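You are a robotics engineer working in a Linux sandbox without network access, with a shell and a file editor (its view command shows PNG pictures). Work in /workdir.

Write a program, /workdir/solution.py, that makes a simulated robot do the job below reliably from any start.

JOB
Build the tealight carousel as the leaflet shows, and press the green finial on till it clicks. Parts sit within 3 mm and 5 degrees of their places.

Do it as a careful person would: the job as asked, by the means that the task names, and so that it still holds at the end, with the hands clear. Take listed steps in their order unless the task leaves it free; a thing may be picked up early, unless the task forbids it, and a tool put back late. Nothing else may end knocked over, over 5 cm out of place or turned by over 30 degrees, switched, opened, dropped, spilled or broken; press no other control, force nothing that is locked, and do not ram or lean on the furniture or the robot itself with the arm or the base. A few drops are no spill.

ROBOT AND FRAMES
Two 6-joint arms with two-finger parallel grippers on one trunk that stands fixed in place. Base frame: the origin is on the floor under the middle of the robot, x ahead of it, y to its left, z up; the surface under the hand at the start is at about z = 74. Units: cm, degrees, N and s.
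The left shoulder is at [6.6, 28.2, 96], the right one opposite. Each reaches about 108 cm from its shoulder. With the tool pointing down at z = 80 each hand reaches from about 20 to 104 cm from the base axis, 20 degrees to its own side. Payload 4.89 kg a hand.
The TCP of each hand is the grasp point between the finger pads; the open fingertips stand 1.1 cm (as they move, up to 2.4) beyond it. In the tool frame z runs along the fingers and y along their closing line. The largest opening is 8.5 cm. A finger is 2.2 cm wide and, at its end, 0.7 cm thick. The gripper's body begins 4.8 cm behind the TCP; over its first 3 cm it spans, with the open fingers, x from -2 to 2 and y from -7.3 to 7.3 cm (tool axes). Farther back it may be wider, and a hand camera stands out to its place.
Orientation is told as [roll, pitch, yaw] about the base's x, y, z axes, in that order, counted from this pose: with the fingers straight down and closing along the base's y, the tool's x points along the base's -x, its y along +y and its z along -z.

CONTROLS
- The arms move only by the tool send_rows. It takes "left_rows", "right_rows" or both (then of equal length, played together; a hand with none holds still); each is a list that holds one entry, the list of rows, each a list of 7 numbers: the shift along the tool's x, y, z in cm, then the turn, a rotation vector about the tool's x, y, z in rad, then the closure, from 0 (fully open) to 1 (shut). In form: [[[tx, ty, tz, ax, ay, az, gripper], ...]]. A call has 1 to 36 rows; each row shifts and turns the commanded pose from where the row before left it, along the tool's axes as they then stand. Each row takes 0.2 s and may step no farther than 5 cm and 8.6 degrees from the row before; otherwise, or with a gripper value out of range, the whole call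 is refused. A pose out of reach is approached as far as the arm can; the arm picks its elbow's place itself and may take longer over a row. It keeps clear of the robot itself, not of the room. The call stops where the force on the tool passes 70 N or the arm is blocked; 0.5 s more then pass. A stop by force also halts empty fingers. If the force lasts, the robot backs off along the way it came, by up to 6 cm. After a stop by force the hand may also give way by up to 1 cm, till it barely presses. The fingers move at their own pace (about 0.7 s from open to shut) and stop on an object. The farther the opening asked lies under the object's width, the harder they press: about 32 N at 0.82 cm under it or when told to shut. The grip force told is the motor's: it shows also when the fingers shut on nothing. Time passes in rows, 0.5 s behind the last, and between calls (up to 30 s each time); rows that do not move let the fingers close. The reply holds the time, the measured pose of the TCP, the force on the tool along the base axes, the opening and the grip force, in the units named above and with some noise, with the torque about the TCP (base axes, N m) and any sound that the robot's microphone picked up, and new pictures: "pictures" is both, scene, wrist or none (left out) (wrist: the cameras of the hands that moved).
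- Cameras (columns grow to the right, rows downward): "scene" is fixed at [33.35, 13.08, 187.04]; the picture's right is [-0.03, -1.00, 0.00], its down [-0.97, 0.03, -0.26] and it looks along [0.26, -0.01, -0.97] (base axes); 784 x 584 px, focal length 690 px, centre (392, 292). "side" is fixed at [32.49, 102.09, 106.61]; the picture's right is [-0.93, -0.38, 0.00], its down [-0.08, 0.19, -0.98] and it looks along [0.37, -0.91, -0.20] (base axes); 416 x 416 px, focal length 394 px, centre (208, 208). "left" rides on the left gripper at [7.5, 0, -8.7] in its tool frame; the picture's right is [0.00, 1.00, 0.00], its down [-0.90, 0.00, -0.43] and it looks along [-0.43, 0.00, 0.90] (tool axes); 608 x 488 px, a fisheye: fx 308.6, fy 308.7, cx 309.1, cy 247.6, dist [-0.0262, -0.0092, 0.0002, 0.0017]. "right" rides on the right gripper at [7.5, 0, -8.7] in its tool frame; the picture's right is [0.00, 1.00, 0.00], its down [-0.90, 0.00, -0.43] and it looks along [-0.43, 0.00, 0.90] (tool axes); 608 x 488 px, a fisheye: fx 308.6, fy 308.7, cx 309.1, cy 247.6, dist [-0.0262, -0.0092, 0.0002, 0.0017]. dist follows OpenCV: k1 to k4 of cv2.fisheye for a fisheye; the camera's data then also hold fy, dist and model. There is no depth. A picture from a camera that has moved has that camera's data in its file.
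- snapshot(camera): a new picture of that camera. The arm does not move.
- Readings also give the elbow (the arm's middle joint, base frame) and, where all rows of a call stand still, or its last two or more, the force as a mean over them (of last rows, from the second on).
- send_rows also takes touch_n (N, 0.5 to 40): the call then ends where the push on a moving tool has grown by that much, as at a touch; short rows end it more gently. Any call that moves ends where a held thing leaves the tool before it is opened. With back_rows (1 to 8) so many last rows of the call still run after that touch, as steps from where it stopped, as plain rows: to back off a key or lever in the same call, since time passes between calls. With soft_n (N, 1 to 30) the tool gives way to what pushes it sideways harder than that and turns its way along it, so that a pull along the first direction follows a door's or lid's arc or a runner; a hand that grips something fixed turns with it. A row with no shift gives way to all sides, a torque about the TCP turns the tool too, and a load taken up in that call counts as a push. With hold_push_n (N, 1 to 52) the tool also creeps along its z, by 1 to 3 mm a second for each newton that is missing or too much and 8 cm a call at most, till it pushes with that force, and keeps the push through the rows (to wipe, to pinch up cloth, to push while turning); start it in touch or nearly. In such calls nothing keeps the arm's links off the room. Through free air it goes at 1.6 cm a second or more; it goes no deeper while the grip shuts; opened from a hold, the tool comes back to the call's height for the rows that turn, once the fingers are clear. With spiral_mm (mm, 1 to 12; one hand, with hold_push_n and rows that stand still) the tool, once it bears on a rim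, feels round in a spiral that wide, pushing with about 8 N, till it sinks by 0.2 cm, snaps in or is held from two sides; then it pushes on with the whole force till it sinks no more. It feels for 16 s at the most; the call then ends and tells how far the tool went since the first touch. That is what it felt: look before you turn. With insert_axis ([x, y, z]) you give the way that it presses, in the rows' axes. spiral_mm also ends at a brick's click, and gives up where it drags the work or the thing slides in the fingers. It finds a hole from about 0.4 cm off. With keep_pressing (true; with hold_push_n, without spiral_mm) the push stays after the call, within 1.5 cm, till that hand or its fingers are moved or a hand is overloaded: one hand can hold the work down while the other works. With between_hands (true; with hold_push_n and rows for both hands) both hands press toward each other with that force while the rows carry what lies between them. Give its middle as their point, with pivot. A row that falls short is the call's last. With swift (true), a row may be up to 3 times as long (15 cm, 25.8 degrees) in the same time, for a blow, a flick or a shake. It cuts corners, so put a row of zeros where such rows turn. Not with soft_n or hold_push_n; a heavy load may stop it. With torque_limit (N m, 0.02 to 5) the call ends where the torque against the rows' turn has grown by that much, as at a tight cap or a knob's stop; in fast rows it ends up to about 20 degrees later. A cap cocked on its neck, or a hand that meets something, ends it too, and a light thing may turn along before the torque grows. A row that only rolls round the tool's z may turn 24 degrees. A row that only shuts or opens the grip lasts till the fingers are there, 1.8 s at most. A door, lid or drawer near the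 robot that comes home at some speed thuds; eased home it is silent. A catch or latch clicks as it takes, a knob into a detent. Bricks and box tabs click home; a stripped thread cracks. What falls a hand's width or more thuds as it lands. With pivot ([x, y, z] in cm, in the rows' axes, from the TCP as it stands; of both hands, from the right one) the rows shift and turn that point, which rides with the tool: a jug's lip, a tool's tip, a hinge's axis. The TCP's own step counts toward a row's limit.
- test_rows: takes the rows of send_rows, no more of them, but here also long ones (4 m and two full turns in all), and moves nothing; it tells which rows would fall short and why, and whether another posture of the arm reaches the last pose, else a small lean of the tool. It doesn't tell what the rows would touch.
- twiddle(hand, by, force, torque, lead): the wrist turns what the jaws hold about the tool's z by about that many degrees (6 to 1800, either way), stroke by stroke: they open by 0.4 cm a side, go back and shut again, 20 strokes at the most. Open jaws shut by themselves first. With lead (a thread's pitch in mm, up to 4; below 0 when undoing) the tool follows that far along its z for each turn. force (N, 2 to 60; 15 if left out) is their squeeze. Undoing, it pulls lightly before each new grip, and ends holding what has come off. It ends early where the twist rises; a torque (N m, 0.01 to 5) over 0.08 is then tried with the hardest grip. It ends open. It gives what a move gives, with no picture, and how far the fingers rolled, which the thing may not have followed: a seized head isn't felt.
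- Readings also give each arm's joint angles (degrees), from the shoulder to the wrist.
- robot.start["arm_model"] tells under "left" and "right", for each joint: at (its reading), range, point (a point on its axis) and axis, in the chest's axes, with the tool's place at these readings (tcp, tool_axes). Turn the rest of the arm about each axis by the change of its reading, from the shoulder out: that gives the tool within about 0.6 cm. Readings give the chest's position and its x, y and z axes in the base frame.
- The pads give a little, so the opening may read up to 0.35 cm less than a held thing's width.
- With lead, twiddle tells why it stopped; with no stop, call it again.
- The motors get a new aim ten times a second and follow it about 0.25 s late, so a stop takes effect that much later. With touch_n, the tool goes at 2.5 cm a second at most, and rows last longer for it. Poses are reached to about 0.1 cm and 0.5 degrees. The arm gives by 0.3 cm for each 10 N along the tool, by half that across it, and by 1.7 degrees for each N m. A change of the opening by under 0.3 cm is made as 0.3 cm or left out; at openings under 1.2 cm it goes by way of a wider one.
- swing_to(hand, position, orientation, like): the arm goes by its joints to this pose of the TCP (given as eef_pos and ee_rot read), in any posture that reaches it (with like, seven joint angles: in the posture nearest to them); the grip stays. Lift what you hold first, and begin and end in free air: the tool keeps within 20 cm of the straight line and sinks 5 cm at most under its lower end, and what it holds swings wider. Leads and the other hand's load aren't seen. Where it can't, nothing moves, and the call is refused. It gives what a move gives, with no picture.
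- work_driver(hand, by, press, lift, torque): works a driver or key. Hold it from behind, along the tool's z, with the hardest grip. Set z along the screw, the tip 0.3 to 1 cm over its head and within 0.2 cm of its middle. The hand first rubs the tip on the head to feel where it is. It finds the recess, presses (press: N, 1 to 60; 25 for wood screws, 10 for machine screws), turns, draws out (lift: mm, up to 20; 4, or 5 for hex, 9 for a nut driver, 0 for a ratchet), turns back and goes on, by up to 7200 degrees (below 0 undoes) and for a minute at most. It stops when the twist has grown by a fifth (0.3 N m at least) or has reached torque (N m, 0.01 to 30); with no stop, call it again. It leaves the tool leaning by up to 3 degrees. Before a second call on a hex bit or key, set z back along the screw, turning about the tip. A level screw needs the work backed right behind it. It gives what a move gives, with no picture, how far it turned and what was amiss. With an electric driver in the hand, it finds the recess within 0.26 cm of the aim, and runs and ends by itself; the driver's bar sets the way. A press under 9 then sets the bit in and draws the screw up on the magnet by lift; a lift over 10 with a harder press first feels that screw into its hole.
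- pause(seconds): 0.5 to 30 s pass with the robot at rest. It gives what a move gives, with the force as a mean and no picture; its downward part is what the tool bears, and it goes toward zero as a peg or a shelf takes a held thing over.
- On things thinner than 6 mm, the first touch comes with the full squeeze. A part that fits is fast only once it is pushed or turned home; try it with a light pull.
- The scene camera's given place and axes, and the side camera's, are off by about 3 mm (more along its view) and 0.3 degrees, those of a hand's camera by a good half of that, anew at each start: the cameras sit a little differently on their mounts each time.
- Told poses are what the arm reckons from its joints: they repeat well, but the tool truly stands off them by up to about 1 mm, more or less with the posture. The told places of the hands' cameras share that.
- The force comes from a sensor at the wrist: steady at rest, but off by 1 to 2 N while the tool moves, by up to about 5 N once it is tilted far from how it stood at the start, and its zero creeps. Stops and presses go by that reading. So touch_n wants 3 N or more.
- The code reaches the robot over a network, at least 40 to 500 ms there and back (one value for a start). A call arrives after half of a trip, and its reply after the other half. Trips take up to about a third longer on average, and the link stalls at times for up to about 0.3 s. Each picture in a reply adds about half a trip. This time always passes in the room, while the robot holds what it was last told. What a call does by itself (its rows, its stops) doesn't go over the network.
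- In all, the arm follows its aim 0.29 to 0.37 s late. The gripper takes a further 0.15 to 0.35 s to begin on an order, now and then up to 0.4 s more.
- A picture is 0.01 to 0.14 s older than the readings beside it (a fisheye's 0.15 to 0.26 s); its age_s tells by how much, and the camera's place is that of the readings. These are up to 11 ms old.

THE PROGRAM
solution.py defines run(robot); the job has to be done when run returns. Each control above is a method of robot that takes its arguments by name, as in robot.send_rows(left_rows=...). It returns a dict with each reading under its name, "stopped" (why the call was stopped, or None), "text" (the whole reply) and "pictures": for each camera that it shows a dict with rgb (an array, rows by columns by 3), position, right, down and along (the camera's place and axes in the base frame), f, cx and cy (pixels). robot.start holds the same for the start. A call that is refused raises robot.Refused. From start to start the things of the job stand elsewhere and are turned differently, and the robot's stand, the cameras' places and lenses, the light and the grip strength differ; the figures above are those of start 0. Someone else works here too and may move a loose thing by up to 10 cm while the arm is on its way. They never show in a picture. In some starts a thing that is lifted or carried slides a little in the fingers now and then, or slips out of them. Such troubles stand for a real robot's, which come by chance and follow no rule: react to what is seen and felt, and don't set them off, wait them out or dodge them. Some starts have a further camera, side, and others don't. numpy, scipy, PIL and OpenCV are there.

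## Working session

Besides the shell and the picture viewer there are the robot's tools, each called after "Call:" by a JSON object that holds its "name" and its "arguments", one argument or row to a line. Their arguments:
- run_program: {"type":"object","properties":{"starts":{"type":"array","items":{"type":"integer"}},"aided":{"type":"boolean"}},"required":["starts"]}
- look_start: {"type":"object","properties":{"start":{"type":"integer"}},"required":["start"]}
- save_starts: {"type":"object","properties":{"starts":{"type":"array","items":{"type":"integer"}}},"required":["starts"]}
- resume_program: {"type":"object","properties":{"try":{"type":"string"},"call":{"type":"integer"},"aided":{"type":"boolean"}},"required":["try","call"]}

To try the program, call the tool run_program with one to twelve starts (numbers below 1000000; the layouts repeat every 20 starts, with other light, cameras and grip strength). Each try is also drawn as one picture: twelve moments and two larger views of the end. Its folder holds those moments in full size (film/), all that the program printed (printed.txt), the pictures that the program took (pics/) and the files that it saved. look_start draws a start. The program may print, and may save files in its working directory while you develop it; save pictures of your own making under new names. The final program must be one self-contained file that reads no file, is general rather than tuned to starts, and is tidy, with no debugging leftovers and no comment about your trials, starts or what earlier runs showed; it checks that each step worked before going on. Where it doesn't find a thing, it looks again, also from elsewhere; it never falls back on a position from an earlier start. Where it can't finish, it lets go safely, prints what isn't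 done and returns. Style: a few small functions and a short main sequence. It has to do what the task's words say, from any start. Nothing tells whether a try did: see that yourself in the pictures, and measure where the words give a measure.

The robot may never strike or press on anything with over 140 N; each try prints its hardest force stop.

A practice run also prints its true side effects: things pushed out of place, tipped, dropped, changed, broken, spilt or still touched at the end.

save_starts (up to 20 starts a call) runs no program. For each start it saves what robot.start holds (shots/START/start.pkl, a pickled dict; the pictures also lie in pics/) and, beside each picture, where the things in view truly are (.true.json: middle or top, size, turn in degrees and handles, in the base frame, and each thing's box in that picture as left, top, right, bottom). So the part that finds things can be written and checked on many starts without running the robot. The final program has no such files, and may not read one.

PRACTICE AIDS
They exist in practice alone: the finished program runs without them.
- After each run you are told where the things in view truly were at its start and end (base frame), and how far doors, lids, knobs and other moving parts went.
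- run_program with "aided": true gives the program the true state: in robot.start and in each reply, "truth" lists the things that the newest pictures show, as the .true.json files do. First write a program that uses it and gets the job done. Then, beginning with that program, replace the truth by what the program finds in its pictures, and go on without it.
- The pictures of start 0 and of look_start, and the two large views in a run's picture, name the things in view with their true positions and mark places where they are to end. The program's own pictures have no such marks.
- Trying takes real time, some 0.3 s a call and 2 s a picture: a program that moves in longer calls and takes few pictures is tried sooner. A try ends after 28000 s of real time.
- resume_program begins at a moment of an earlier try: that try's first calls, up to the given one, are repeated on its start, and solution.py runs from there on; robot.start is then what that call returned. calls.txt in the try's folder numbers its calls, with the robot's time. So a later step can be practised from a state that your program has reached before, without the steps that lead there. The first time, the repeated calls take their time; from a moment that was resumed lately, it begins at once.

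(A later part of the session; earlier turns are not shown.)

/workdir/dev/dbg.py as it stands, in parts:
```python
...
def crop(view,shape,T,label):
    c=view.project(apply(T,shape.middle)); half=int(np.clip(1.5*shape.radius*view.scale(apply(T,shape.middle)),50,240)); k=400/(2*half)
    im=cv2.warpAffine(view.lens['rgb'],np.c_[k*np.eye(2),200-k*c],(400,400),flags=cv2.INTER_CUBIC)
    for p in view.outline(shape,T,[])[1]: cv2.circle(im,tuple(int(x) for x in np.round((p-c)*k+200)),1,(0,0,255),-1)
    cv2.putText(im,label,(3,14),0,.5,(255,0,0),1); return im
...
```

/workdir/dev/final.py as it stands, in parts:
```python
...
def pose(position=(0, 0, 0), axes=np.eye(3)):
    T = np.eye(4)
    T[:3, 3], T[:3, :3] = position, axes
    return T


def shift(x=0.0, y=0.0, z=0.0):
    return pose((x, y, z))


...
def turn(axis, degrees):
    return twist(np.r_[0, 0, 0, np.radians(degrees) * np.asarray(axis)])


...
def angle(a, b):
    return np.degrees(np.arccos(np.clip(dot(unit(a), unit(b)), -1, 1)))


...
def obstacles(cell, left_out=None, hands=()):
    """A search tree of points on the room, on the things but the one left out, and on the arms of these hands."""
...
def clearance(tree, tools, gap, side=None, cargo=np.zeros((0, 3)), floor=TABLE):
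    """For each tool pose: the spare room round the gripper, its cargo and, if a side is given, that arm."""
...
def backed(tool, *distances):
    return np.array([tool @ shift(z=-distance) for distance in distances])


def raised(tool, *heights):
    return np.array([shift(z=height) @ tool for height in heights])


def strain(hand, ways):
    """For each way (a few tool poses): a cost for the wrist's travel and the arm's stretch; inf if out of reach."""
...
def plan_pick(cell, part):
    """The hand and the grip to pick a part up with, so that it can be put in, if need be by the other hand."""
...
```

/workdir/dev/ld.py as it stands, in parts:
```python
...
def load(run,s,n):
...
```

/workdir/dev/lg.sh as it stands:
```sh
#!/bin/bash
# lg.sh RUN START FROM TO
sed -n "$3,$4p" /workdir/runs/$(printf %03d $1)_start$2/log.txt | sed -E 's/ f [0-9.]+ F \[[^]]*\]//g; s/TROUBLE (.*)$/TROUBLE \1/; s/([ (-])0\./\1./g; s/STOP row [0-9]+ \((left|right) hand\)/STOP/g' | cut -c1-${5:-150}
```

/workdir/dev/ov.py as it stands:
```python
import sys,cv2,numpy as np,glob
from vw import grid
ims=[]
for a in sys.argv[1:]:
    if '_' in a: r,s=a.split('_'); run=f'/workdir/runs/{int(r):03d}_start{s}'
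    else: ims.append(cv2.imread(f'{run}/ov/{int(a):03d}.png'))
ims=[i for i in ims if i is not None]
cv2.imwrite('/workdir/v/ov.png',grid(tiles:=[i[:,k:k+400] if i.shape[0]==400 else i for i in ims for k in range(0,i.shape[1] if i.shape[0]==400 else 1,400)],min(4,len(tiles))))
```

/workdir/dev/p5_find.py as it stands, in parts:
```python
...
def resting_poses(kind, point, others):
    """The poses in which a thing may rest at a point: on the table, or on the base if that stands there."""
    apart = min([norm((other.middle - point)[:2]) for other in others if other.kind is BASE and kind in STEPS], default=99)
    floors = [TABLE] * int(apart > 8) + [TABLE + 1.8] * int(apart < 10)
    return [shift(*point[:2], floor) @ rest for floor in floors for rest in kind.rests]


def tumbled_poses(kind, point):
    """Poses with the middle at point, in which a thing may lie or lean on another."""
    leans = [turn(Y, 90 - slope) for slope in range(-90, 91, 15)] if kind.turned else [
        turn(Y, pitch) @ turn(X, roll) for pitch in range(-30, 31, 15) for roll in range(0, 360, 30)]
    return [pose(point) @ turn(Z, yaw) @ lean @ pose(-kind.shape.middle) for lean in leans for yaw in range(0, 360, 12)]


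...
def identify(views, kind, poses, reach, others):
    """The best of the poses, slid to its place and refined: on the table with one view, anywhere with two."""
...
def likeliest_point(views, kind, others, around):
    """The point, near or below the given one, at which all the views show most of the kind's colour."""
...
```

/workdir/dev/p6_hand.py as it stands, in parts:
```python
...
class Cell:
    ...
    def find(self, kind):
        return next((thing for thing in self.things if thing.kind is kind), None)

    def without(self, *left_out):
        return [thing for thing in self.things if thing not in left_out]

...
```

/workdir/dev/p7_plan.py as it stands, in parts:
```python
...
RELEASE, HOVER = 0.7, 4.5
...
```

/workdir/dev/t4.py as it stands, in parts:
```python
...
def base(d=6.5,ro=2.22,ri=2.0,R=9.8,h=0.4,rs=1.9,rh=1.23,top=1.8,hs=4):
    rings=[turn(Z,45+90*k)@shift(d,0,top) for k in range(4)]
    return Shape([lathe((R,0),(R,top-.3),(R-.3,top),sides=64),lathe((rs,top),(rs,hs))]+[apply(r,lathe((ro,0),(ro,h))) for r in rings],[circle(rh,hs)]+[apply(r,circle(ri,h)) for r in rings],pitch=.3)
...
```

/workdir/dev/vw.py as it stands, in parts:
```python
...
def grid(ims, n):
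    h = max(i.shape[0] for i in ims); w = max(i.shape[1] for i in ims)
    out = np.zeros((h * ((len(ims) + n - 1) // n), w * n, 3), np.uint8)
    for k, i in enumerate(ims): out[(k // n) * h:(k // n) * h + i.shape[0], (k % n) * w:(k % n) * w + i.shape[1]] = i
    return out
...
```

Call:
{"name": "run_program", "arguments": {
  "starts": [2,13,14,16,17,19]
}}

```text
start 2: the program ran to its end; ended at 1794 s after 972 calls; force stops 0; side effects: carousel mast on the floor; picture: runs/016_start2/film.png
truly, at the start (base frame, cm): carousel base middle [49.5, 5.5, 76.0], turned -8.0 degrees; tealight middle [66.5, 30.5, 75.1], turned -3.0 degrees; tealight middle [72.1, 40.5, 75.1], turned 14.0 degrees; tealight middle [56.0, 28.4, 75.1], turned 145.0 degrees; tealight middle [68.5, 7.3, 75.1], turned -13.0 degrees; green mast middle [66.0, 22.8, 80.3], turned 108.0 degrees; brass spindle middle [78.5, 0.3, 77.5], turned -114.0 degrees; red hub middle [91.3, -15.1, 75.3], turned 136.0 degrees; wooden vane middle [86.7, -25.1, 75.1], turned -19.0 degrees; wooden vane middle [53.8, -20.1, 75.1], turned -35.0 degrees; wooden vane middle [80.7, 12.0, 75.1], turned 94.0 degrees; wooden vane middle [72.6, -18.7, 76.5], turned 4.0 degrees; wooden vane middle [90.8, -2.1, 75.1], turned -52.0 degrees; wooden vane middle [55.6, -34.7, 75.1], turned -61.0 degrees; green finial middle [34.9, -0.5, 74.9], turned -177.0 degrees; mast holder middle [66.9, 20.2, 75.3], turned -72.0 degrees
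truly, at the end (base frame, cm): carousel base middle [49.5, 5.5, 76.0], turned -8.0 degrees; tealight middle [45.5, 10.7, 76.9], turned -30.0 degrees; tealight middle [44.2, 1.5, 76.9], turned -22.0 degrees; tealight middle [54.7, 9.4, 76.9], turned 134.0 degrees; tealight middle [53.5, 0.3, 76.9], turned -24.0 degrees; green mast middle [49.5, 100.6, 1.1], turned -166.0 degrees; brass spindle middle [78.5, 0.3, 77.5], turned -114.0 degrees; red hub middle [91.3, -15.1, 75.3], turned 136.0 degrees; wooden vane middle [86.7, -25.1, 75.1], turned -19.0 degrees; wooden vane middle [53.8, -20.1, 75.1], turned -35.0 degrees; wooden vane middle [80.7, 12.0, 75.1], turned 94.0 degrees; wooden vane middle [72.6, -18.7, 76.5], turned 4.0 degrees; wooden vane middle [90.8, -2.1, 75.1], turned -52.0 degrees; wooden vane middle [55.6, -34.7, 75.1], turned -61.0 degrees; green finial middle [34.9, -0.5, 74.9], turned -177.0 degrees; pink tablet middle [36.9, -57.0, 79.0], turned -90.0 degrees
layout 2 uns/016_start2
Trouble: the left hand did not get hold of the tealight.
Trouble: forced drop mast.
Trouble: no loose mast is in sight.
Trouble: no loose mast is in sight.
Trouble: no loose mast is in sight.
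Trouble: no loose mast is in sight.
Trouble: no loose mast is in sight.
Trouble: no loose mast is in sight.
Trouble: no loose mast is in sight.
Trouble: no loose mast is in sight.
Trouble: no loose mast is in sight.
Not done: 1 x mast, 1 x spindle, 1 x hub, 6 x vane, 1 x finial, the finial's click

start 13: the program ran to its end; ended at 2218 s after 1248 calls; force stops 0; side effects: none; picture: runs/016_start13/film.png
truly, at the start (base frame, cm): carousel base middle [65.0, 11.2, 76.0], turned -91.0 degrees; tealight middle [64.3, 48.6, 75.1], turned -71.0 degrees; tealight middle [56.1, 35.5, 75.1], turned -155.0 degrees; tealight middle [80.3, -2.0, 75.1], turned -123.0 degrees; tealight middle [36.6, 25.0, 75.1], turned -7.0 degrees; green mast middle [71.7, 31.7, 80.3], turned 93.0 degrees; brass spindle middle [62.3, 28.3, 77.5], turned 64.0 degrees; red hub middle [42.9, 17.3, 75.3], turned -21.0 degrees; wooden vane middle [53.7, -14.8, 75.1], turned -123.0 degrees; wooden vane middle [50.1, 1.1, 75.1], turned 77.0 degrees; wooden vane middle [74.3, -14.1, 75.1], turned 82.0 degrees; wooden vane middle [43.0, -25.4, 75.1], turned -139.0 degrees; wooden vane middle [70.5, -34.2, 75.1], turned -114.0 degrees; wooden vane middle [40.0, -7.1, 75.1], turned 157.0 degrees; green finial middle [69.5, -10.0, 74.9], turned 149.0 degrees; vane holder middle [62.2, -19.5, 75.4], turned -90.0 degrees
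truly, at the end (base frame, cm): carousel base middle [65.0, 11.2, 76.0], turned -91.0 degrees; tealight middle [60.2, 6.6, 76.9], turned -117.0 degrees; tealight middle [69.8, 15.8, 76.9], turned 176.0 degrees; tealight middle [47.0, 28.8, 75.9], turned 0.0 degrees; tealight middle [60.3, 15.9, 76.9], turned -14.0 degrees; green mast middle [71.7, 31.7, 80.3], turned 93.0 degrees; brass spindle middle [62.3, 28.3, 77.5], turned 64.0 degrees; red hub middle [42.9, 17.3, 75.3], turned -21.0 degrees; wooden vane middle [53.7, -14.8, 75.1], turned -123.0 degrees; wooden vane middle [50.1, 1.1, 75.1], turned 77.0 degrees; wooden vane middle [74.3, -14.1, 75.1], turned 82.0 degrees; wooden vane middle [43.0, -25.4, 75.1], turned -139.0 degrees; wooden vane middle [70.5, -34.2, 75.1], turned -114.0 degrees; wooden vane middle [40.0, -7.1, 75.1], turned 157.0 degrees; green finial middle [69.5, -10.0, 74.9], turned 149.0 degrees; pink tablet middle [31.9, -57.0, 79.0], turned -90.0 degrees
layout 13 ns/016_start13
Trouble: forced drop tealight.
Trouble: no loose tealight is in sight.
Trouble: no loose tealight is in sight.
Trouble: the tealight cannot be reached.
Trouble: the right hand has no free way.
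Trouble: the right hand has no free way.
Trouble: no loose tealight is in sight.
Trouble: no loose tealight is in sight.
Trouble: the tealight cannot be reached.
Trouble: the tealight cannot be reached.
Trouble: the tealight cannot be reached.
Not done: 1 x tealight, 1 x mast, 1 x spindle, 1 x hub, 6 x vane, 1 x finial, the finial's click

start 14: the program ran to its end; ended at 1490 s after 671 calls; force stops 0; side effects: none; picture: runs/016_start14/film.png
truly, at the start (base frame, cm): carousel base middle [67.9, 13.5, 76.0], turned -90.0 degrees; tealight middle [63.5, 39.8, 75.1], turned -70.0 degrees; tealight middle [67.0, 32.0, 75.1], turned -156.0 degrees; tealight middle [50.5, 16.7, 75.1], turned -20.0 degrees; tealight middle [60.6, 48.0, 75.1], turned 57.0 degrees; green mast middle [74.1, 37.7, 80.3], turned 88.0 degrees; brass spindle middle [62.0, 26.3, 77.5], turned -149.0 degrees; red hub middle [59.1, -7.1, 75.3], turned -70.0 degrees; wooden vane middle [88.3, 5.3, 75.1], turned -135.0 degrees; wooden vane middle [50.1, 7.6, 75.1], turned -179.0 degrees; wooden vane middle [81.9, -5.4, 75.1], turned -57.0 degrees; wooden vane middle [44.0, -9.4, 75.1], turned -120.0 degrees; wooden vane middle [49.6, -5.3, 75.1], turned 87.0 degrees; wooden vane middle [84.5, -28.9, 75.1], turned -133.0 degrees; green finial middle [55.6, -34.6, 74.9], turned 49.0 degrees; vane holder middle [67.2, -14.5, 75.4], turned -90.0 degrees
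truly, at the end (base frame, cm): carousel base middle [67.9, 13.5, 76.0], turned -90.0 degrees; tealight middle [48.3, 28.0, 75.1], turned -82.0 degrees; tealight middle [63.2, 18.2, 76.9], turned -171.0 degrees; tealight middle [72.5, 8.8, 76.9], turned -23.0 degrees; tealight middle [63.2, 8.8, 76.9], turned 13.0 degrees; green mast middle [67.9, 13.5, 81.5], turned 60.0 degrees; brass spindle middle [67.9, 13.5, 89.0], turned -169.0 degrees; red hub middle [42.9, -19.2, 75.3], turned -86.0 degrees; wooden vane middle [43.5, -25.6, 76.4], turned -84.0 degrees; wooden vane middle [47.1, 1.3, 75.1], turned 32.0 degrees; wooden vane middle [37.6, -22.8, 76.3], turned -146.0 degrees; wooden vane middle [42.5, -12.8, 76.3], turned 94.0 degrees; wooden vane middle [48.3, -15.6, 76.3], turned 34.0 degrees; wooden vane middle [37.1, -16.3, 76.3], turned 154.0 degrees; green finial middle [71.4, 13.7, 76.7], turned -12.0 degrees; pink tablet middle [36.9, -52.0, 79.0], turned -90.0 degrees
pose,th.host and cell.things.index(th.host)) for th in cell.things]),open(f'ov/{n:03d}.pkl','wb'))
                                              ~~~~~~~~~~~~~~~~~^^^^^^^^^
ValueError: <p3_parts.Thing object at 0x7f14d54eb200> is not in list
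Trouble: <p3_parts.Thing object at 0x7f14d54eb200> is not in list.
Traceback (most recent call last):
  File "/workdir/dev/p8_job.py", line 439, in persist
    return work(cell)
  File "/workdir/dev/p8_job.py", line 409, in build
    survey(cell)
    ~~~~~~^^^^^^
  File "/workdir/dev/p8_job.py", line 93, in survey
    log("survey", view, cell.things)
    ~~~^^^^^^^^^^^^^^^^^^^^^^^^^^^^^
  File "/workdir/dev/dbg.py", line 40, in log
    things=[(th.kind.name,th.pose,th.host and cell.things.index(th.host)) for th in cell.things]),open(f'ov/{n:03d}.pkl','wb'))
                                              ~~~~~~~~~~~~~~~~~^^^^^^^^^
ValueError: <p3_parts.Thing object at 0x7f14d54eb200> is not in list
Trouble: <p3_parts.Thing object at 0x7f14d54eb200> is not in list.
Traceback (most recent call last):
  File "/workdir/dev/p8_job.py", line 439, in persist
    return work(cell)
  File "/workdir/dev/p8_job.py", line 409, in build
    survey(cell)
    ~~~~~~^^^^^^
  File "/workdir/dev/p8_job.py", line 93, in survey
    log("survey", view, cell.things)
    ~~~^^^^^^^^^^^^^^^^^^^^^^^^^^^^^
  File "/workdir/dev/dbg.py", line 40, in log
    things=[(th.kind.name,th.pose,th.host and cell.things.index(th.host)) for th in cell.things]),open(f'ov/{n:03d}.pkl','wb'))
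                                              ~~~~~~~~~~~~~~~~~^^^^^^^^^
ValueError: <p3_parts.Thing object at 0x7f14d54eb200> is not in list
Trouble: <p3_parts.Thing object at 0x7f14d54eb200> is not in list.
Traceback (most recent call last):
  File "/workdir/dev/p8_job.py", line 439, in persist
    return work(cell)
  File "/workdir/dev/p8_job.py", line 409, in build
    survey(cell)
    ~~~~~~^^^^^^
  File "/workdir/dev/p8_job.py", line 93, in survey
    log("survey", view, cell.things)
    ~~~^^^^^^^^^^^^^^^^^^^^^^^^^^^^^
  File "/workdir/dev/dbg.py", line 40, in log
    things=[(th.kind.name,th.pose,th.host and cell.things.index(th.host)) for th in cell.things]),open(f'ov/{n:03d}.pkl','wb'))
                                              ~~~~~~~~~~~~~~~~~^^^^^^^^^
ValueError: <p3_parts.Thing object at 0x7f14d54eb200> is not in list
Trouble: <p3_parts.Thing object at 0x7f14d54eb200> is not in list.
Not done: 1 x tealight, 1 x hub, 3 x vane, 1 x finial, the finial's click

start 16: the program ran to its end; ended at 3187 s after 1365 calls; force stops 0; side effects: none; picture: runs/016_start16/film.png
truly, at the start (base frame, cm): carousel base middle [72.9, 3.5, 76.0], turned -90.0 degrees; tealight middle [63.2, 37.1, 75.1], turned 42.0 degrees; tealight middle [56.3, 19.7, 75.1], turned -161.0 degrees; tealight middle [71.6, 38.6, 75.1], turned -27.0 degrees; tealight middle [68.9, 18.8, 75.1], turned 150.0 degrees; green mast middle [77.9, 29.3, 80.3], turned 87.0 degrees; brass spindle middle [85.1, 18.5, 77.5], turned -148.0 degrees; red hub middle [52.2, -18.8, 75.3], turned 65.0 degrees; wooden vane middle [54.4, -0.2, 75.1], turned -42.0 degrees; wooden vane middle [79.8, -13.2, 75.1], turned 31.0 degrees; wooden vane middle [57.9, -32.5, 75.1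], turned -8.0 degrees; wooden vane middle [88.1, -11.4, 75.1], turned 65.0 degrees; wooden vane middle [58.2, -10.4, 75.1], turned -12.0 degrees; wooden vane middle [87.5, -35.4, 75.1], turned 95.0 degrees; green finial middle [87.5, -0.9, 74.9], turned 52.0 degrees; vane holder middle [72.2, -24.5, 75.4], turned -90.0 degrees
truly, at the end (base frame, cm): carousel base middle [72.9, 3.5, 76.0], turned -90.0 degrees; tealight middle [77.6, -1.1, 76.9], turned 12.0 degrees; tealight middle [77.5, 8.2, 76.9], turned -161.0 degrees; tealight middle [56.9, -1.2, 75.9], turned 2.0 degrees; tealight middle [68.3, 8.2, 76.9], turned 148.0 degrees; green mast middle [77.9, 29.3, 80.3], turned 87.0 degrees; brass spindle middle [85.1, 18.5, 77.5], turned -148.0 degrees; red hub middle [52.2, -18.8, 75.3], turned 65.0 degrees; wooden vane middle [53.3, -1.0, 75.1], turned -55.0 degrees; wooden vane middle [79.8, -13.2, 75.1], turned 31.0 degrees; wooden vane middle [57.9, -32.5, 75.1], turned -8.0 degrees; wooden vane middle [88.1, -11.4, 75.1], turned 65.0 degrees; wooden vane middle [58.2, -10.4, 75.1], turned -12.0 degrees; wooden vane middle [87.5, -35.4, 75.1], turned 95.0 degrees; green finial middle [87.5, -0.9, 74.9], turned 52.0 degrees; pink tablet middle [41.9, -62.0, 79.0], turned -90.0 degrees
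layout 16 ns/016_start16
Trouble: forced drop tealight.
Trouble: no loose tealight is in sight.
Trouble: no loose tealight is in sight.
Trouble: no loose tealight is in sight.
Trouble: no loose tealight is in sight.
Trouble: no loose tealight is in sight.
Trouble: no loose tealight is in sight.
Trouble: no loose tealight is in sight.
Trouble: no loose tealight is in sight.
Trouble: no loose tealight is in sight.
Not done: 1 x tealight, 1 x mast, 1 x spindle, 1 x hub, 6 x vane, 1 x finial, the finial's click

start 17: the program ran to its end; ended at 1234 s after 612 calls; force stops 0; side effects: none; picture: runs/016_start17/film.png
truly, at the start (base frame, cm): carousel base middle [62.7, 10.7, 76.0], turned -89.0 degrees; tealight middle [72.7, 39.3, 75.1], turned 110.0 degrees; tealight middle [53.5, 27.9, 75.1], turned -138.0 degrees; tealight middle [39.0, 18.7, 75.1], turned 171.0 degrees; tealight middle [63.3, 44.8, 75.1], turned -126.0 degrees; green mast middle [61.3, 32.3, 80.3], turned 87.0 degrees; brass spindle middle [48.9, 22.5, 77.5], turned 18.0 degrees; red hub middle [43.6, 6.8, 75.3], turned -61.0 degrees; wooden vane middle [43.7, -28.0, 75.1], turned -142.0 degrees; wooden vane middle [45.6, -16.3, 75.1], turned 152.0 degrees; wooden vane middle [78.2, -30.8, 75.1], turned -51.0 degrees; wooden vane middle [67.1, -41.7, 75.1], turned 170.0 degrees; wooden vane middle [74.3, -17.5, 75.1], turned -114.0 degrees; wooden vane middle [56.2, -14.1, 75.1], turned 78.0 degrees; green finial middle [45.7, -4.3, 74.9], turned -178.0 degrees; vane holder middle [62.2, -19.5, 75.4], turned -90.0 degrees
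truly, at the end (base frame, cm): carousel base middle [62.7, 10.7, 76.0], turned -89.0 degrees; tealight middle [67.5, 6.1, 76.9], turned 79.0 degrees; tealight middle [57.9, 15.3, 76.9], turned -153.0 degrees; tealight middle [67.3, 15.4, 76.9], turned 173.0 degrees; tealight middle [58.2, 6.0, 76.9], turned -159.0 degrees; green mast middle [62.8, 10.7, 81.5], turned 70.0 degrees; brass spindle middle [62.8, 10.8, 89.0], turned 2.0 degrees; red hub middle [38.4, -7.5, 75.3], turned -90.0 degrees; wooden vane middle [38.4, -1.1, 76.3], turned 90.0 degrees; wooden vane middle [38.4, -13.9, 76.3], turned -90.0 degrees; wooden vane middle [32.8, -10.7, 76.3], turned -150.0 degrees; wooden vane middle [32.8, -4.3, 76.3], turned 150.0 degrees; wooden vane middle [44.0, -4.3, 76.3], turned 30.0 degrees; wooden vane middle [44.0, -10.7, 76.3], turned -30.0 degrees; green finial middle [62.9, 15.9, 76.7], turned -26.0 degrees; pink tablet middle [31.9, -57.0, 79.0], turned -90.0 degrees
3, 0.05)
    ~~~~~~~^^^^^^^^^^^^^^^^^^^^^^^^^^^^^^^^^^^^^^^^^^^^^^
  File "/workdir/dev/p8_job.py", line 140, in measure
    log("measure", view, fit, thing.kind, thing.pose)
    ~~~^^^^^^^^^^^^^^^^^^^^^^^^^^^^^^^^^^^^^^^^^^^^^^
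  File "/workdir/dev/dbg.py", line 40, in log
    things=[(th.kind.name,th.pose,th.host and cell.things.index(th.host)) for th in cell.things]),open(f'ov/{n:03d}.pkl','wb'))
                                              ~~~~~~~~~~~~~~~~~^^^^^^^^^
ValueError: <p3_parts.Thing object at 0x7f6fe1cc3200> is not in list
Trouble: <p3_parts.Thing object at 0x7f6fe1cc3200> is not in list.
Traceback (most recent call last):
  File "/workdir/dev/p8_job.py", line 439, in persist
    return work(cell)
  File "/workdir/dev/p8_job.py", line 411, in build
    inspect(cell)
    ~~~~~~~^^^^^^
  File "/workdir/dev/p8_job.py", line 389, in inspect
    measure(cell, view, cell.find(BASE), 0.3, 0.03, 0.05)
    ~~~~~~~^^^^^^^^^^^^^^^^^^^^^^^^^^^^^^^^^^^^^^^^^^^^^^
  File "/workdir/dev/p8_job.py", line 140, in measure
    log("measure", view, fit, thing.kind, thing.pose)
    ~~~^^^^^^^^^^^^^^^^^^^^^^^^^^^^^^^^^^^^^^^^^^^^^^
  File "/workdir/dev/dbg.py", line 40, in log
    things=[(th.kind.name,th.pose,th.host and cell.things.index(th.host)) for th in cell.things]),open(f'ov/{n:03d}.pkl','wb'))
                                              ~~~~~~~~~~~~~~~~~^^^^^^^^^
ValueError: <p3_parts.Thing object at 0x7f6fe1cc3200> is not in list
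Trouble: <p3_parts.Thing object at 0x7f6fe1cc3200> is not in list.
Traceback (most recent call last):
  File "/workdir/dev/p8_job.py", line 439, in persist
    return work(cell)
  File "/workdir/dev/p8_job.py", line 411, in build
    inspect(cell)
    ~~~~~~~^^^^^^
  File "/workdir/dev/p8_job.py", line 389, in inspect
    measure(cell, view, cell.find(BASE), 0.3, 0.03, 0.05)
    ~~~~~~~^^^^^^^^^^^^^^^^^^^^^^^^^^^^^^^^^^^^^^^^^^^^^^
  File "/workdir/dev/p8_job.py", line 140, in measure
    log("measure", view, fit, thing.kind, thing.pose)
    ~~~^^^^^^^^^^^^^^^^^^^^^^^^^^^^^^^^^^^^^^^^^^^^^^
  File "/workdir/dev/dbg.py", line 40, in log
    things=[(th.kind.name,th.pose,th.host and cell.things.index(th.host)) for th in cell.things]),open(f'ov/{n:03d}.pkl','wb'))
                                              ~~~~~~~~~~~~~~~~~^^^^^^^^^
ValueError: <p3_parts.Thing object at 0x7f6fe1cc3200> is not in list
Trouble: <p3_parts.Thing object at 0x7f6fe1cc3200> is not in list.
Not done: 1 x hub, 2 x vane, 1 x finial, the finial's click

start 19: the program ran to its end; ended at 1413 s after 702 calls; force stops 0; side effects: none; picture: runs/016_start19/film.png
truly, at the start (base frame, cm): carousel base middle [62.9, 8.5, 76.0], turned -90.0 degrees; tealight middle [60.9, 30.9, 75.1], turned -18.0 degrees; tealight middle [58.1, 23.1, 75.1], turned -152.0 degrees; tealight middle [45.9, 16.2, 75.1], turned -26.0 degrees; tealight middle [52.6, 35.1, 75.1], turned -132.0 degrees; green mast middle [70.0, 29.2, 80.3], turned 86.0 degrees; brass spindle middle [47.5, 22.9, 77.5], turned 165.0 degrees; red hub middle [75.7, -39.3, 75.3], turned -174.0 degrees; wooden vane middle [44.3, 6.6, 75.1], turned 75.0 degrees; wooden vane middle [36.6, -14.2, 75.1], turned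 -44.0 degrees; wooden vane middle [51.3, -9.3, 75.1], turned -15.0 degrees; wooden vane middle [81.2, -1.3, 75.1], turned -34.0 degrees; wooden vane middle [81.2, -25.5, 75.1], turned -55.0 degrees; wooden vane middle [49.0, -22.4, 75.1], turned 111.0 degrees; green finial middle [48.2, -5.2, 74.9], turned 165.0 degrees; vane holder middle [62.2, -19.5, 75.4], turned -90.0 degrees
truly, at the end (base frame, cm): carousel base middle [62.9, 8.5, 76.0], turned -90.0 degrees; tealight middle [67.5, 3.9, 76.9], turned -35.0 degrees; tealight middle [67.6, 13.1, 76.9], turned -155.0 degrees; tealight middle [58.2, 3.9, 76.9], turned -27.0 degrees; tealight middle [58.2, 13.2, 76.9], turned -163.0 degrees; green mast middle [62.9, 8.5, 81.5], turned -39.0 degrees; brass spindle middle [62.9, 8.5, 89.0], turned 130.0 degrees; red hub middle [62.9, 8.5, 90.0], turned -121.0 degrees; wooden vane middle [59.6, 3.0, 91.0], turned -121.0 degrees; wooden vane middle [59.7, 14.1, 91.0], turned 119.0 degrees; wooden vane middle [69.3, 8.5, 91.0], turned 0.0 degrees; wooden vane middle [66.1, 2.9, 91.0], turned -61.0 degrees; wooden vane middle [56.5, 8.6, 91.0], turned 180.0 degrees; wooden vane middle [66.2, 14.1, 91.0], turned 59.0 degrees; green finial middle [62.9, 8.5, 93.1], turned -75.0 degrees; pink tablet middle [31.9, -57.0, 79.0], turned -90.0 degrees
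layout 19 ns/016_start19
Trouble: forced drop tealight.
Trouble: forced drop spindle.
Traceback (most recent call last):
  File "/workdir/dev/p8_job.py", line 439, in persist
    return work(cell)
  File "/workdir/dev/p8_job.py", line 416, in build
    install(cell, kind)
    ~~~~~~~^^^^^^^^^^^^
  File "/workdir/dev/p8_job.py", line 342, in install
    if cell.settle(part) or uncover(cell, part):
                            ~~~~~~~^^^^^^^^^^^^
  File "/workdir/dev/p8_job.py", line 262, in uncover
    if not under_rotor(cell, part) or plan_pick(cell, part).hand:
                                      ~~~~~~~~~^^^^^^^^^^^^
  File "/workdir/dev/p7_plan.py", line 169, in plan_pick
    return cheapest(costs + 0.5, complete, 60 if kind.turned else 12)
  File "/workdir/dev/p7_plan.py", line 77, in cheapest
    plan = complete(index)
  File "/workdir/dev/p7_plan.py", line 166, in complete
    return Plan(costs[index] + cost + onward(hand, number), hand, grip._replace(spare=spare), part.pose)
                                      ~~~~~~^^^^^^^^^^^^^^
  File "/workdir/dev/p7_plan.py", line 158, in onward
    return 2.5 * grip.final + min(plan_handover(cell, tree, hand, kind, grip, placing).cost, SETTING_DOWN)
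                                  ~~~~~~~~~~~~~^^^^^^^^^^^^^^^^^^^^^^^^^^^^^^^^^^^^^^^
  File "/workdir/dev/p7_plan.py", line 133, in plan_handover
    return cheapest(costs, complete, 3)
  File "/workdir/dev/p7_plan.py", line 77, in cheapest
    plan = complete(index)
  File "/workdir/dev/p7_plan.py", line 127, in complete
    cost = costs[index] + placing(cell.other(giver), number)
                          ~~~~~~~^^^^^^^^^^^^^^^^^^^^^^^^^^^
  File "/workdir/dev/p7_plan.py", line 138, in <lambda>
    return functools.cache(lambda hand, number: plan_placing(cell, tree, hand, kind, kind.grips[number]).cost)
                                                ~~~~~~~~~~~~^^^^^^^^^^^^^^^^^^^^^^^^^^^^^^^^^^^^^^^^^^^^
  File "/workdir/dev/p7_plan.py", line 86, in plan_placing
    costs = strain(hand, ways)
  File "/workdir/dev/p7_plan.py", line 61, in strain
    joints = joints_for(hand.side, ways).reshape(len(ways), -1, 6)
ValueError: cannot reshape array of size 0 into shape (0,newaxis,6)
Trouble: cannot reshape array of size 0 into shape (0,newaxis,6).
The carousel is built, and the finial has clicked on.
```

```bash
cd /workdir/dev; grep -n "DROP" ../runs/016_start13/log.txt | cut -c1-60; ./lg.sh 16 13 8 200 110 | grep -v "measure\|side\|moved\|survey\| in \|seated\|held\|taken" | tail -n +12 | head -40; echo; ./lg.sh 16 16 45 110 130 | grep -v "moved\|survey" | head -42
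```

```text
10:10 DROP ('tealight', 0, 'tilt', (80, 4.8))
40 wick [0.44 .13] 1.0
44 install tealight 2 t=163.2
45 locate tealight .88 (64.25 48.59 74.11) yaw -.2 tilt 1.0
46 wick (array([0.27], dtype=float32), np.float64(1.0))
47 pick .9 left w 3.8 final True tilt 1 in-part 0 at [64. 49. 74.]
54 wick [0.45 .54] 1.0
58 install tealight 3 t=213.6
59 locate tealight .29 (49.13 26.98 75.90) yaw -31.7 tilt 89.8
60 tumbled tealight .33 (46.80 29.26 75.67) yaw -60.5 tilt 77.0
61 second tealight .32 (47.38 29.83 75.93) yaw -105.4 tilt 90.6
66 locate tealight -.06 (65.19 43.23 74.00) yaw -.0 tilt .0
67 tumbled tealight .14 (71.54 35.12 76.80) yaw 143.4 tilt 76.1
68 second tealight -.06 (65.99 46.51 75.90) yaw -159.6 tilt 90.0
69 locate tealight .56 (58.69 -50.70 75.90) yaw 29.6 tilt 90.0
70 tumbled tealight .48 (55.36 -57.78 76.67) yaw -179.1 tilt 57.4
71 second tealight .53 (59.12 -50.25 75.88) yaw 76.4 tilt 89.6
72 locate tealight .05 (50.45 4.26 75.90) yaw -16.8 tilt 89.9
73 tumbled tealight .36 (58.79 -.50 75.99) yaw -.4 tilt 139.0
74 second tealight .06 (48.69 5.29 75.90) yaw 161.6 tilt 89.5
75 locate tealight .55 (61.32 -51.46 75.88) yaw 22.7 tilt 89.2
76 tumbled tealight .46 (59.71 -51.79 76.21) yaw 47.4 tilt 133.0
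77 second tealight .58 (59.84 -49.97 75.90) yaw -142.8 tilt 90.0
78 locate tealight .09 (70.83 -4.59 75.90) yaw 163.4 tilt 90.0
79 tumbled tealight .19 (66.84 -10.97 77.88) yaw 44.1 tilt 46.2
80 second tealight .37 (68.18 -4.60 75.90) yaw -21.9 tilt 90.0
81 locate tealight .55 (60.25 -51.57 75.88) yaw -97.4 tilt 90.0
82 tumbled tealight .49 (55.98 -59.72 80.03) yaw -78.1 tilt 91.4
83 second tealight .55 (57.88 -49.06 75.90) yaw 59.2 tilt 89.9
84 TROUBLE left t=454.8 gap 8.48 at [ 33.  58. 106.] right t=465.4 gap 8.51 at [ 54. -53.  86.] no loose teali
91 install tealight 3 t=476.8
96 locate tealight .50 (57.88 -49.78 75.90) yaw -87.0 tilt 90.0
97 tumbled tealight .48 (52.19 -59.19 77.34) yaw -174.5 tilt 101.6
98 second tealight .59 (59.14 -51.17 75.89) yaw 23.8 tilt 89.6
101 locate tealight .12 (48.87 3.82 75.95) yaw -16.9 tilt 93.6
102 tumbled tealight -.11 (61.00 -1.56 75.06) yaw 60.0 tilt 120.0
103 second tealight .04 (51.49 3.69 75.90) yaw -15.4 tilt 89.6
104 locate tealight .58 (58.32 -50.63 75.88) yaw 68.7 tilt 89.7
105 tumbled tealight .49 (52.55 -59.97 77.65) yaw -157.8 tilt 118.7
106 second tealight .58 (57.40 -51.12 75.90) yaw -86.7 tilt 89.8
107 locate tealight .53 (59.48 -50.89 75.89) yaw 36.8 tilt 89.8

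45 seated -.04 .01 .00 | -.9 -1.3 .7
46 install tealight 3 t=202.1
47 locate tealight .90 (71.61 38.58 74.09) yaw -.5 tilt 1.1
48 wick (array([0.19], dtype=float32), np.float64(1.0))
49 pick .9 left w 3.8 final True tilt 1 in-part 0 at [72. 39. 74.]
50 measure tealight .85 (71.62 38.57 74.14) yaw -1.9 tilt 1.2 d [ .01 -.01  .04]
51 taken left t=220.1 gap 3.74 err .07 -.05 -.02 | .1 .2 .1
52 DROP ('tealight', 3, 'at', (-4, 3, 8, 10))
53 TROUBLE left t=231.9 gap 5.8 at [69.  6. 84.] right t=188.7 gap 8.53 at [ 33. -58. 106.] forced drop tealight  
54 measure base .85 (72.86 3.47 74.04) yaw 90.0 tilt .2 d [-.04  .01  .04]
55 measure tealight .91 (68.21 8.18 75.85) yaw 3.2 tilt 1.1 d [-.01  .    .04]
56 measure tealight .93 (77.55 -1.22 75.89) yaw -27.3 tilt 2.1 d [ .05 -.05  .02]
57 measure tealight .77 (77.54 8.13 75.84) yaw 2.5 tilt 2.0 d [ .05 -.02  .01]
58 install tealight 3 t=236.6
59 locate tealight .12 (68.53 3.94 77.70) yaw -57.7 tilt 89.8
60 tumbled tealight .26 (69.49 5.34 80.84) yaw -33.9 tilt 115.1
61 second tealight .33 (68.43 6.32 77.78) yaw 106.9 tilt 90.5
64 locate tealight .48 (56.88 -.17 75.89) yaw 83.2 tilt 89.9
65 tumbled tealight .35 (57.69 -1.01 75.17) yaw -121.6 tilt 28.6
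66 second tealight .45 (56.81 -.09 75.90) yaw 97.2 tilt 89.4
69 locate tealight .43 (56.93 -.13 75.88) yaw 95.9 tilt 89.8
70 tumbled tealight .40 (61.53 -9.83 75.38) yaw 35.4 tilt 76.2
71 second tealight .29 (59.23 1.92 75.88) yaw -162.5 tilt 90.0
72 locate tealight .48 (78.43 -18.36 74.00) yaw -4.8 tilt .1
73 tumbled tealight .23 (80.85 -16.11 75.10) yaw -141.8 tilt 83.7
74 second tealight .12 (80.83 -16.19 75.90) yaw -104.6 tilt 90.0
75 locate tealight .35 (56.28 -.77 75.89) yaw -16.5 tilt 90.2
76 tumbled tealight .33 (56.53 -.91 75.66) yaw -60.0 tilt 73.6
77 second tealight .42 (56.83 -.07 75.92) yaw 88.3 tilt 89.8
78 locate tealight .38 (55.76 -1.30 75.92) yaw 23.7 tilt 90.2
79 tumbled tealight .33 (57.35 -2.45 77.40) yaw -75.0 tilt 100.9
80 second tealight .33 (56.32 -.88 75.85) yaw -21.8 tilt 90.2
81 locate tealight .34 (56.30 -.94 75.86) yaw -32.7 tilt 90.2
82 tumbled tealight .31 (56.30 -.99 76.09) yaw 9.7 tilt 71.5
83 second tealight .37 (58.10 -2.27 75.88) yaw -27.2 tilt 90.0
84 locate tealight .27 (60.99 -8.34 75.90) yaw -149.6 tilt 90.0
85 tumbled tealight .36 (56.09 -1.40 75.49) yaw 109.0 tilt 94.5
86 second tealight .28 (56.42 -2.92 75.91) yaw 178.5 tilt 89.7
87 locate tealight -.01 (58.02 -26.27 75.90) yaw -29.2 tilt 90.0
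88 tumbled tealight .05 (56.62 -18.01 75.55) yaw 151.6 tilt 83.0
89 second tealight -.06 (62.84 -21.04 75.90) yaw 10.9 tilt 90.0
90 TROUBLE left t=564.7 gap 8.5 at [34. 54. 89.] right t=559.5 gap 8.53 at [ 33. -58. 106.] no loose tealight is in sight  
```

```bash
cd /workdir/dev; python ov.py 16_13 60 70 16_16 65 76 82; python -c "
import cv2; i=cv2.imread('/workdir/v/ov.png'); cv2.imwrite('/workdir/v/ov.png',cv2.resize(i,None,fx=.65,fy=.65))"; grep -n " pick " ../runs/016_start13/log.txt | tail -3 | cut -c1-120;  grep -B3 "cannot be reached" ../runs/016_start13/log.txt | cut -c1-110 | head -16
```

```text
19:19 pick 1.0 left w 3.8 final True tilt 1 in-part 0 at [56. 35. 74.]
33:33 pick 1.9 left w 3.8 final True tilt 9 in-part 10 at [37. 25. 74.]
47:47 pick 0.9 left w 3.8 final True tilt 1 in-part 0 at [64. 49. 74.]
130 locate tealight 0.58 (53.65 -48.40 75.88) yaw 119.2 tilt 89.7
131 tumbled tealight 0.62 (54.79 -50.43 74.40) yaw 111.0 tilt 4.9
132 wick (array([0.01, 0.01], dtype=float32), np.float64(-1.0))
133 TROUBLE left t=807.8 gap 8.48 f 0.0 F [0.5, 0.9, 0.2] at [ 33.  58. 106.] right t=816.2 gap 8.51 f 0.1 F [
--
278 tumbled tealight 0.45 (57.58 -50.94 76.13) yaw 142.4 tilt 162.4
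279 second tealight 0.61 (53.47 -48.73 75.87) yaw 142.8 tilt 90.0
280 wick (array([0.01], dtype=float32), np.float64(0.0))
281 TROUBLE left t=1843.4 gap 8.48 f 0.1 F [1.2, -0.3, 0.5] at [ 33.  58. 106.] right t=1900.5 gap 8.51 f 0.1 
--
312 tumbled tealight 0.49 (56.01 -52.28 79.18) yaw 46.9 tilt 37.6
313 second tealight 0.62 (56.15 -50.29 75.89) yaw -88.6 tilt 89.2
314 wick (array([], dtype=float64), np.float64(0.0))
315 TROUBLE left t=2143.7 gap 8.48 f 0.1 F [1.9, -0.1, 1.2] at [ 33.  58. 106.] right t=2181.1 gap 8.51 f 0.0 
--
322 tumbled tealight 0.53 (55.13 -53.06 77.20) yaw -175.9 tilt 72.3
```

View /workdir/v/ov.png

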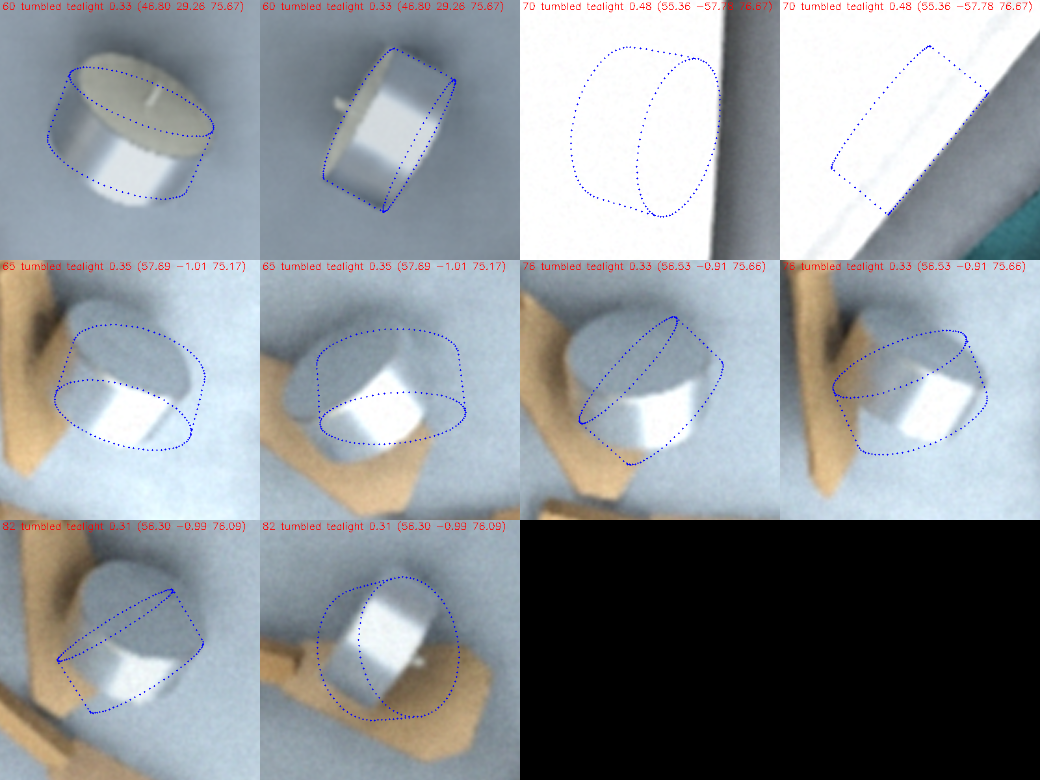

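```bash
cd /workdir/dev; for s in 14 17; do n=$(grep "DROP ('finial" ../runs/016_start$s/log.txt | cut -d' ' -f1); ./lg.sh 16 $s $n $((n+34)) 105 | grep -v "measure [btv]\|moved\|survey\|wick"; done;  n=$(grep "DROP ('spindle" ../runs/016_start19/log.txt | cut -d' ' -f1); ./lg.sh 16 19 $n $((n+60)) 105 | grep "locate\|pick\|down\|install\|TROUBLE\|tumbled" | head -14
```

```text
264 DROP ('finial', 0, 'at', (4, 3, 24, 0))
265 TROUBLE left t=1315.6 gap 3.75 at [ 72.  16. 100.] right t=1306.2 gap 2.49 at [ 33. -58. 106.] forced
276 install finial 0 t=1330.1
279 locate finial .79 (71.80 15.33 76.64) yaw 77.9 tilt 89.2
280 pick 3.3 left w .78 final True tilt 13 in-part 10 at [70. 14. 91.]
282 taken left t=1365.3 gap .81 err -.07 -.07 -.07 | -.1 .1 .3
283 down left t=1376.4 gap .81 
284 pick 2.8 left w .78 final True tilt 22 in-part 20 at [69. 15. 91.]
286 taken left t=1394.9 gap .81 err -.03 -.06 .07 | .3 .3 .1
287 down left t=1405.3 gap 1.05 STOP: touch a 
288 pick 5.0 left w 3.8 final True tilt 19 in-part 20 at [73. 18. 76.]
290 taken left t=1427.9 gap 3.75 err .00 -.01 -.03 | -.1 -.4 -.1
291 down left t=1437.6 gap 3.75 
292 pick 3.3 left w .78 final True tilt 14 in-part 10 at [69. 12. 91.]
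294 TROUBLE left t=1450.0 gap 2.16 at [71.  9. 98.] right t=1306.2 gap 2.49 at [ 33. -58. 106.] the vane 
298 measure hub .23 (67.81 13.71 88.71) yaw -71.8 tilt 1.1 d [-.12  .15 -.  ]
227 DROP ('finial', 0, 'at', (-4, -2, 24, 0))
228 TROUBLE left t=1094.5 gap 2.47 at [ 33.  58. 106.] right t=1102.4 gap 3.8 at [ 59.   9. 100.] forced 
239 install finial 0 t=1116.4
240 locate finial .82 (63.74 17.33 76.66) yaw 60.2 tilt 89.6
241 pick 2.6 left w .78 final True tilt 23 in-part 20 at [64. 12. 91.]
243 taken left t=1142.5 gap .81 err -.05 .00 -.05 | .1 -.3 .1
244 down left t=1154.6 gap .99 STOP: touch a 
245 pick 3.3 left w .78 final True tilt 22 in-part 20 at [62. 12. 91.]
247 TROUBLE left t=1166.0 gap 2.16 at [60. 16. 98.] right t=1109.1 gap 3.77 at [ 33. -58. 106.] the vane 
252 measure hub .20 (61.35 12.57 88.76) yaw -59.7 tilt 1.2 d [-1.33  1.6   .  ]
253 TROUBLE left t=1180.2 gap 8.53 at [ 63.   7. 103.] right t=1109.1 gap 3.77 at [ 33. -58. 106.] the hu
256 TROUBLE left t=1189.8 gap 8.53 at [ 33.  58. 106.] right t=1109.1 gap 3.77 at [ 33. -58. 106.] <p3_pa
258 TROUBLE left t=1197.8 gap 8.53 at [ 63.   7. 102.] right t=1109.1 gap 3.77 at [ 33. -58. 106.] <p3_pa
260 TROUBLE left t=1202.1 gap 8.53 at [ 59.   7. 107.] right t=1109.1 gap 3.77 at [ 33. -58. 106.] <p3_pa
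262 TROUBLE left t=1205.8 gap 8.53 at [ 60.   8. 102.] right t=1109.1 gap 3.77 at [ 33. -58. 106.] <p3_pa
264 TROUBLE left t=1208.8 gap 8.53 at [ 60.   8. 102.] right t=1109.1 gap 3.77 at [ 33. -58. 106.] <p3_pa
266 TROUBLE left t=1213.1 gap 8.53 at [ 59.   7. 107.] right t=1109.1 gap 3.77 at [ 33. -58. 106.] <p3_pa
268 TROUBLE left t=1217.5 gap 8.53 at [ 57.  11. 107.] right t=1109.1 gap 3.77 at [ 33. -58. 106.] <p3_pa
89 TROUBLE left t=330.0 gap 3.77 at [59.  7. 92.] right t=292.5 gap 8.52 at [ 33. -58. 106.] forced drop 
96 install spindle 0 t=333.8
97 locate spindle .53 (60.38 5.72 75.80) yaw 2.6 tilt .2
98 tumbled spindle .55 (58.56 6.86 77.14) yaw 161.3 tilt 100.6
102 locate spindle .54 (58.63 7.13 77.10) yaw -32.8 tilt 97.6
103 tumbled spindle .52 (58.83 6.82 75.99) yaw -2.2 tilt 60.9
107 locate spindle .56 (58.61 7.06 77.09) yaw -30.7 tilt 97.4
108 tumbled spindle .53 (58.68 6.79 76.33) yaw -28.7 tilt 58.7
110 locate spindle .61 (58.57 7.03 76.67) yaw -102.8 tilt 90.0
111 tumbled spindle .64 (58.58 7.02 76.71) yaw -125.8 tilt 90.4
112 pick .7 left w 2.2 final True tilt 1 in-part 0 at [63.  9. 76.]
115 down left t=428.0 gap 2.16 
116 TROUBLE left t=431.8 gap 2.83 at [46. 28. 89.] right t=292.5 gap 8.52 at [ 33. -58. 106.] cannot resh
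122 install mast 0 t=436.7
```

```bash
cd /workdir/dev; cat > t22.py <<'E'
from ld import *
from dbg import crop, where
from vw import grid
ims=[]
for run,s,n,kind in ((16,14,279,FINIAL),(16,17,240,FINIAL),(16,19,111,SPINDLE),(14,14,80,SPINDLE)):
    cell,v,h=load(run,s,n); part=cell.find(kind); others=[t for t in cell.without(part) if t.kind is not LEAFLET]
    if run==14: part.pose=pose((66.6,15.9,76.7))@turn(Z,24)@turn(Y,90)@shift(z=-3.5)
    else:
        views=cell.first+[v]; ps=resting_poses(kind,part.middle,others)
        part.pose=identify(views[-1:],kind,ps,3,others).pose if kind is FINIAL else identify(views,kind,tumbled_poses(kind,likeliest_point(views,kind,others,part.middle)),kind.shape.radius,others).pose
    ims.append(crop(v,kind.shape,part.pose,'')[...,::-1])
    tree=obstacles(cell,part); base=cell.find(BASE); print(s,kind.name,(part.middle-base.middle).round(1),part.pose[:3,2].round(2),'plan',plan_pick(cell,part).cost)
    level=turn(Z,np.degrees(np.arctan2(part.pose[2,1],part.pose[2,0])))
    if kind is FINIAL:
        gs=[('side',z,b,g) for z in (0.5,1.3,2.2) for b in (0,.4) for g in fan(1.78,z*Z,Y,X,range(-75,76,15),b)]+[('end',0,b,g) for b in (0,.4) for g in fan(3.4,1.7*Z,Z,X,[0],b)]
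    else:
        gs=[('pin',z,b,g) for z in (.5,5,6.3) for b in (0.4,.7) for g in fan(.77,z*Z,Y,X,range(-75,76,15),b)]+[('collar',2.5,b,g) for b in (0,.4) for g in fan(1.8,2.5*Z,Y,X,range(-75,76,15),b)]+[('end',0,b,g) for b in (0.4,) for g in fan(7,3.5*Z,Z,X,[0],b)]
    res=[]
    for name,z,b,g in gs:
        tools=part.pose@level@np.array([turn(Z,a) for a in range(-80,81,10)])@g.tool; tools=tools[tools[:,2,2]<-.2]
        if not len(tools): continue
        room=clearance(tree,tools,g.width+.6)
        for T,r in zip(tools,room):
            if r>-.25:
                ways=T@backed(np.eye(4),0,1,2.5,HOVER); rr=max((clearance(tree,ways,g.width+.6,hd.side).min() if np.isfinite(strain(hd,ways[None])[0]) else -9) for hd in cell.hands)
                res.append((round(rr,2),name,z,b,round(angle(T[:3,2],-Z)),round(clearance(tree,raised(T,4),g.width)[0],2)))
    print(*sorted(res,reverse=True)[:7],sep='\n')
cv2.imwrite('/workdir/v/ov.png',cv2.resize(grid(ims,4),None,fx=.6,fy=.6))
E
OMP_NUM_THREADS=1 python t22.py | sed 's/np.float64//g'
```

```text
14 finial [3.6 0.2 0.7] [-0.2  -0.98  0.01] plan inf
((-0.38), 'side', 2.2, 0.4, 42, (-0.7))
(-9, 'side', 1.3, 0.4, 43, (-0.74))
(-9, 'side', 1.3, 0.4, 43, (-0.76))
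(-9, 'side', 1.3, 0.4, 42, (-0.69))
(-9, 'side', 1.3, 0.4, 42, (-0.79))
(-9, 'side', 0.5, 0.4, 43, (-0.75))
(-9, 'side', 0.5, 0.4, 43, (-0.79))
17 finial [0.4 5.  0.7] [-0.45 -0.89  0.01] plan inf
((-0.06), 'side', 2.2, 0.4, 49, (-0.07))
((-0.08), 'side', 1.3, 0.4, 36, (-0.7))
((-0.08), 'side', 1.3, 0, 36, (-0.75))
((-0.09), 'side', 1.3, 0.4, 49, (-0.15))
((-0.09), 'side', 1.3, 0.4, 46, (-0.23))
((-0.09), 'side', 0.5, 0.4, 45, (-0.7))
((-0.09), 'side', 0.5, 0.4, 42, (-0.75))
19 spindle [-1.3 -3.1  0.7] [ 0.87 -0.49 -0.01] plan 14.189789337895313
((-0.02), 'pin', 5, 0.7, 33, (1.02))
((-0.02), 'pin', 5, 0.7, 33, (1.02))
((-0.02), 'pin', 5, 0.4, 36, (0.72))
((-0.02), 'pin', 5, 0.4, 36, (0.72))
((-0.04), 'pin', 5, 0.4, 32, (0.23))
((-0.04), 'pin', 5, 0.4, 32, (0.23))
((-0.05), 'pin', 6.3, 0.7, 36, (1.7))
14 spindle [-1.3  2.4  0.7] [0.91 0.41 0.  ] plan inf
((-0.02), 'pin', 6.3, 0.7, 31, (0.64))
((-0.02), 'pin', 6.3, 0.7, 31, (0.64))
((-0.03), 'pin', 6.3, 0.7, 36, (0.79))
((-0.03), 'pin', 6.3, 0.7, 36, (0.79))
((-0.04), 'pin', 6.3, 0.7, 30, (0.47))
((-0.04), 'pin', 6.3, 0.7, 30, (0.47))
((-0.05), 'pin', 0.5, 0.4, 18, (0.32))
```

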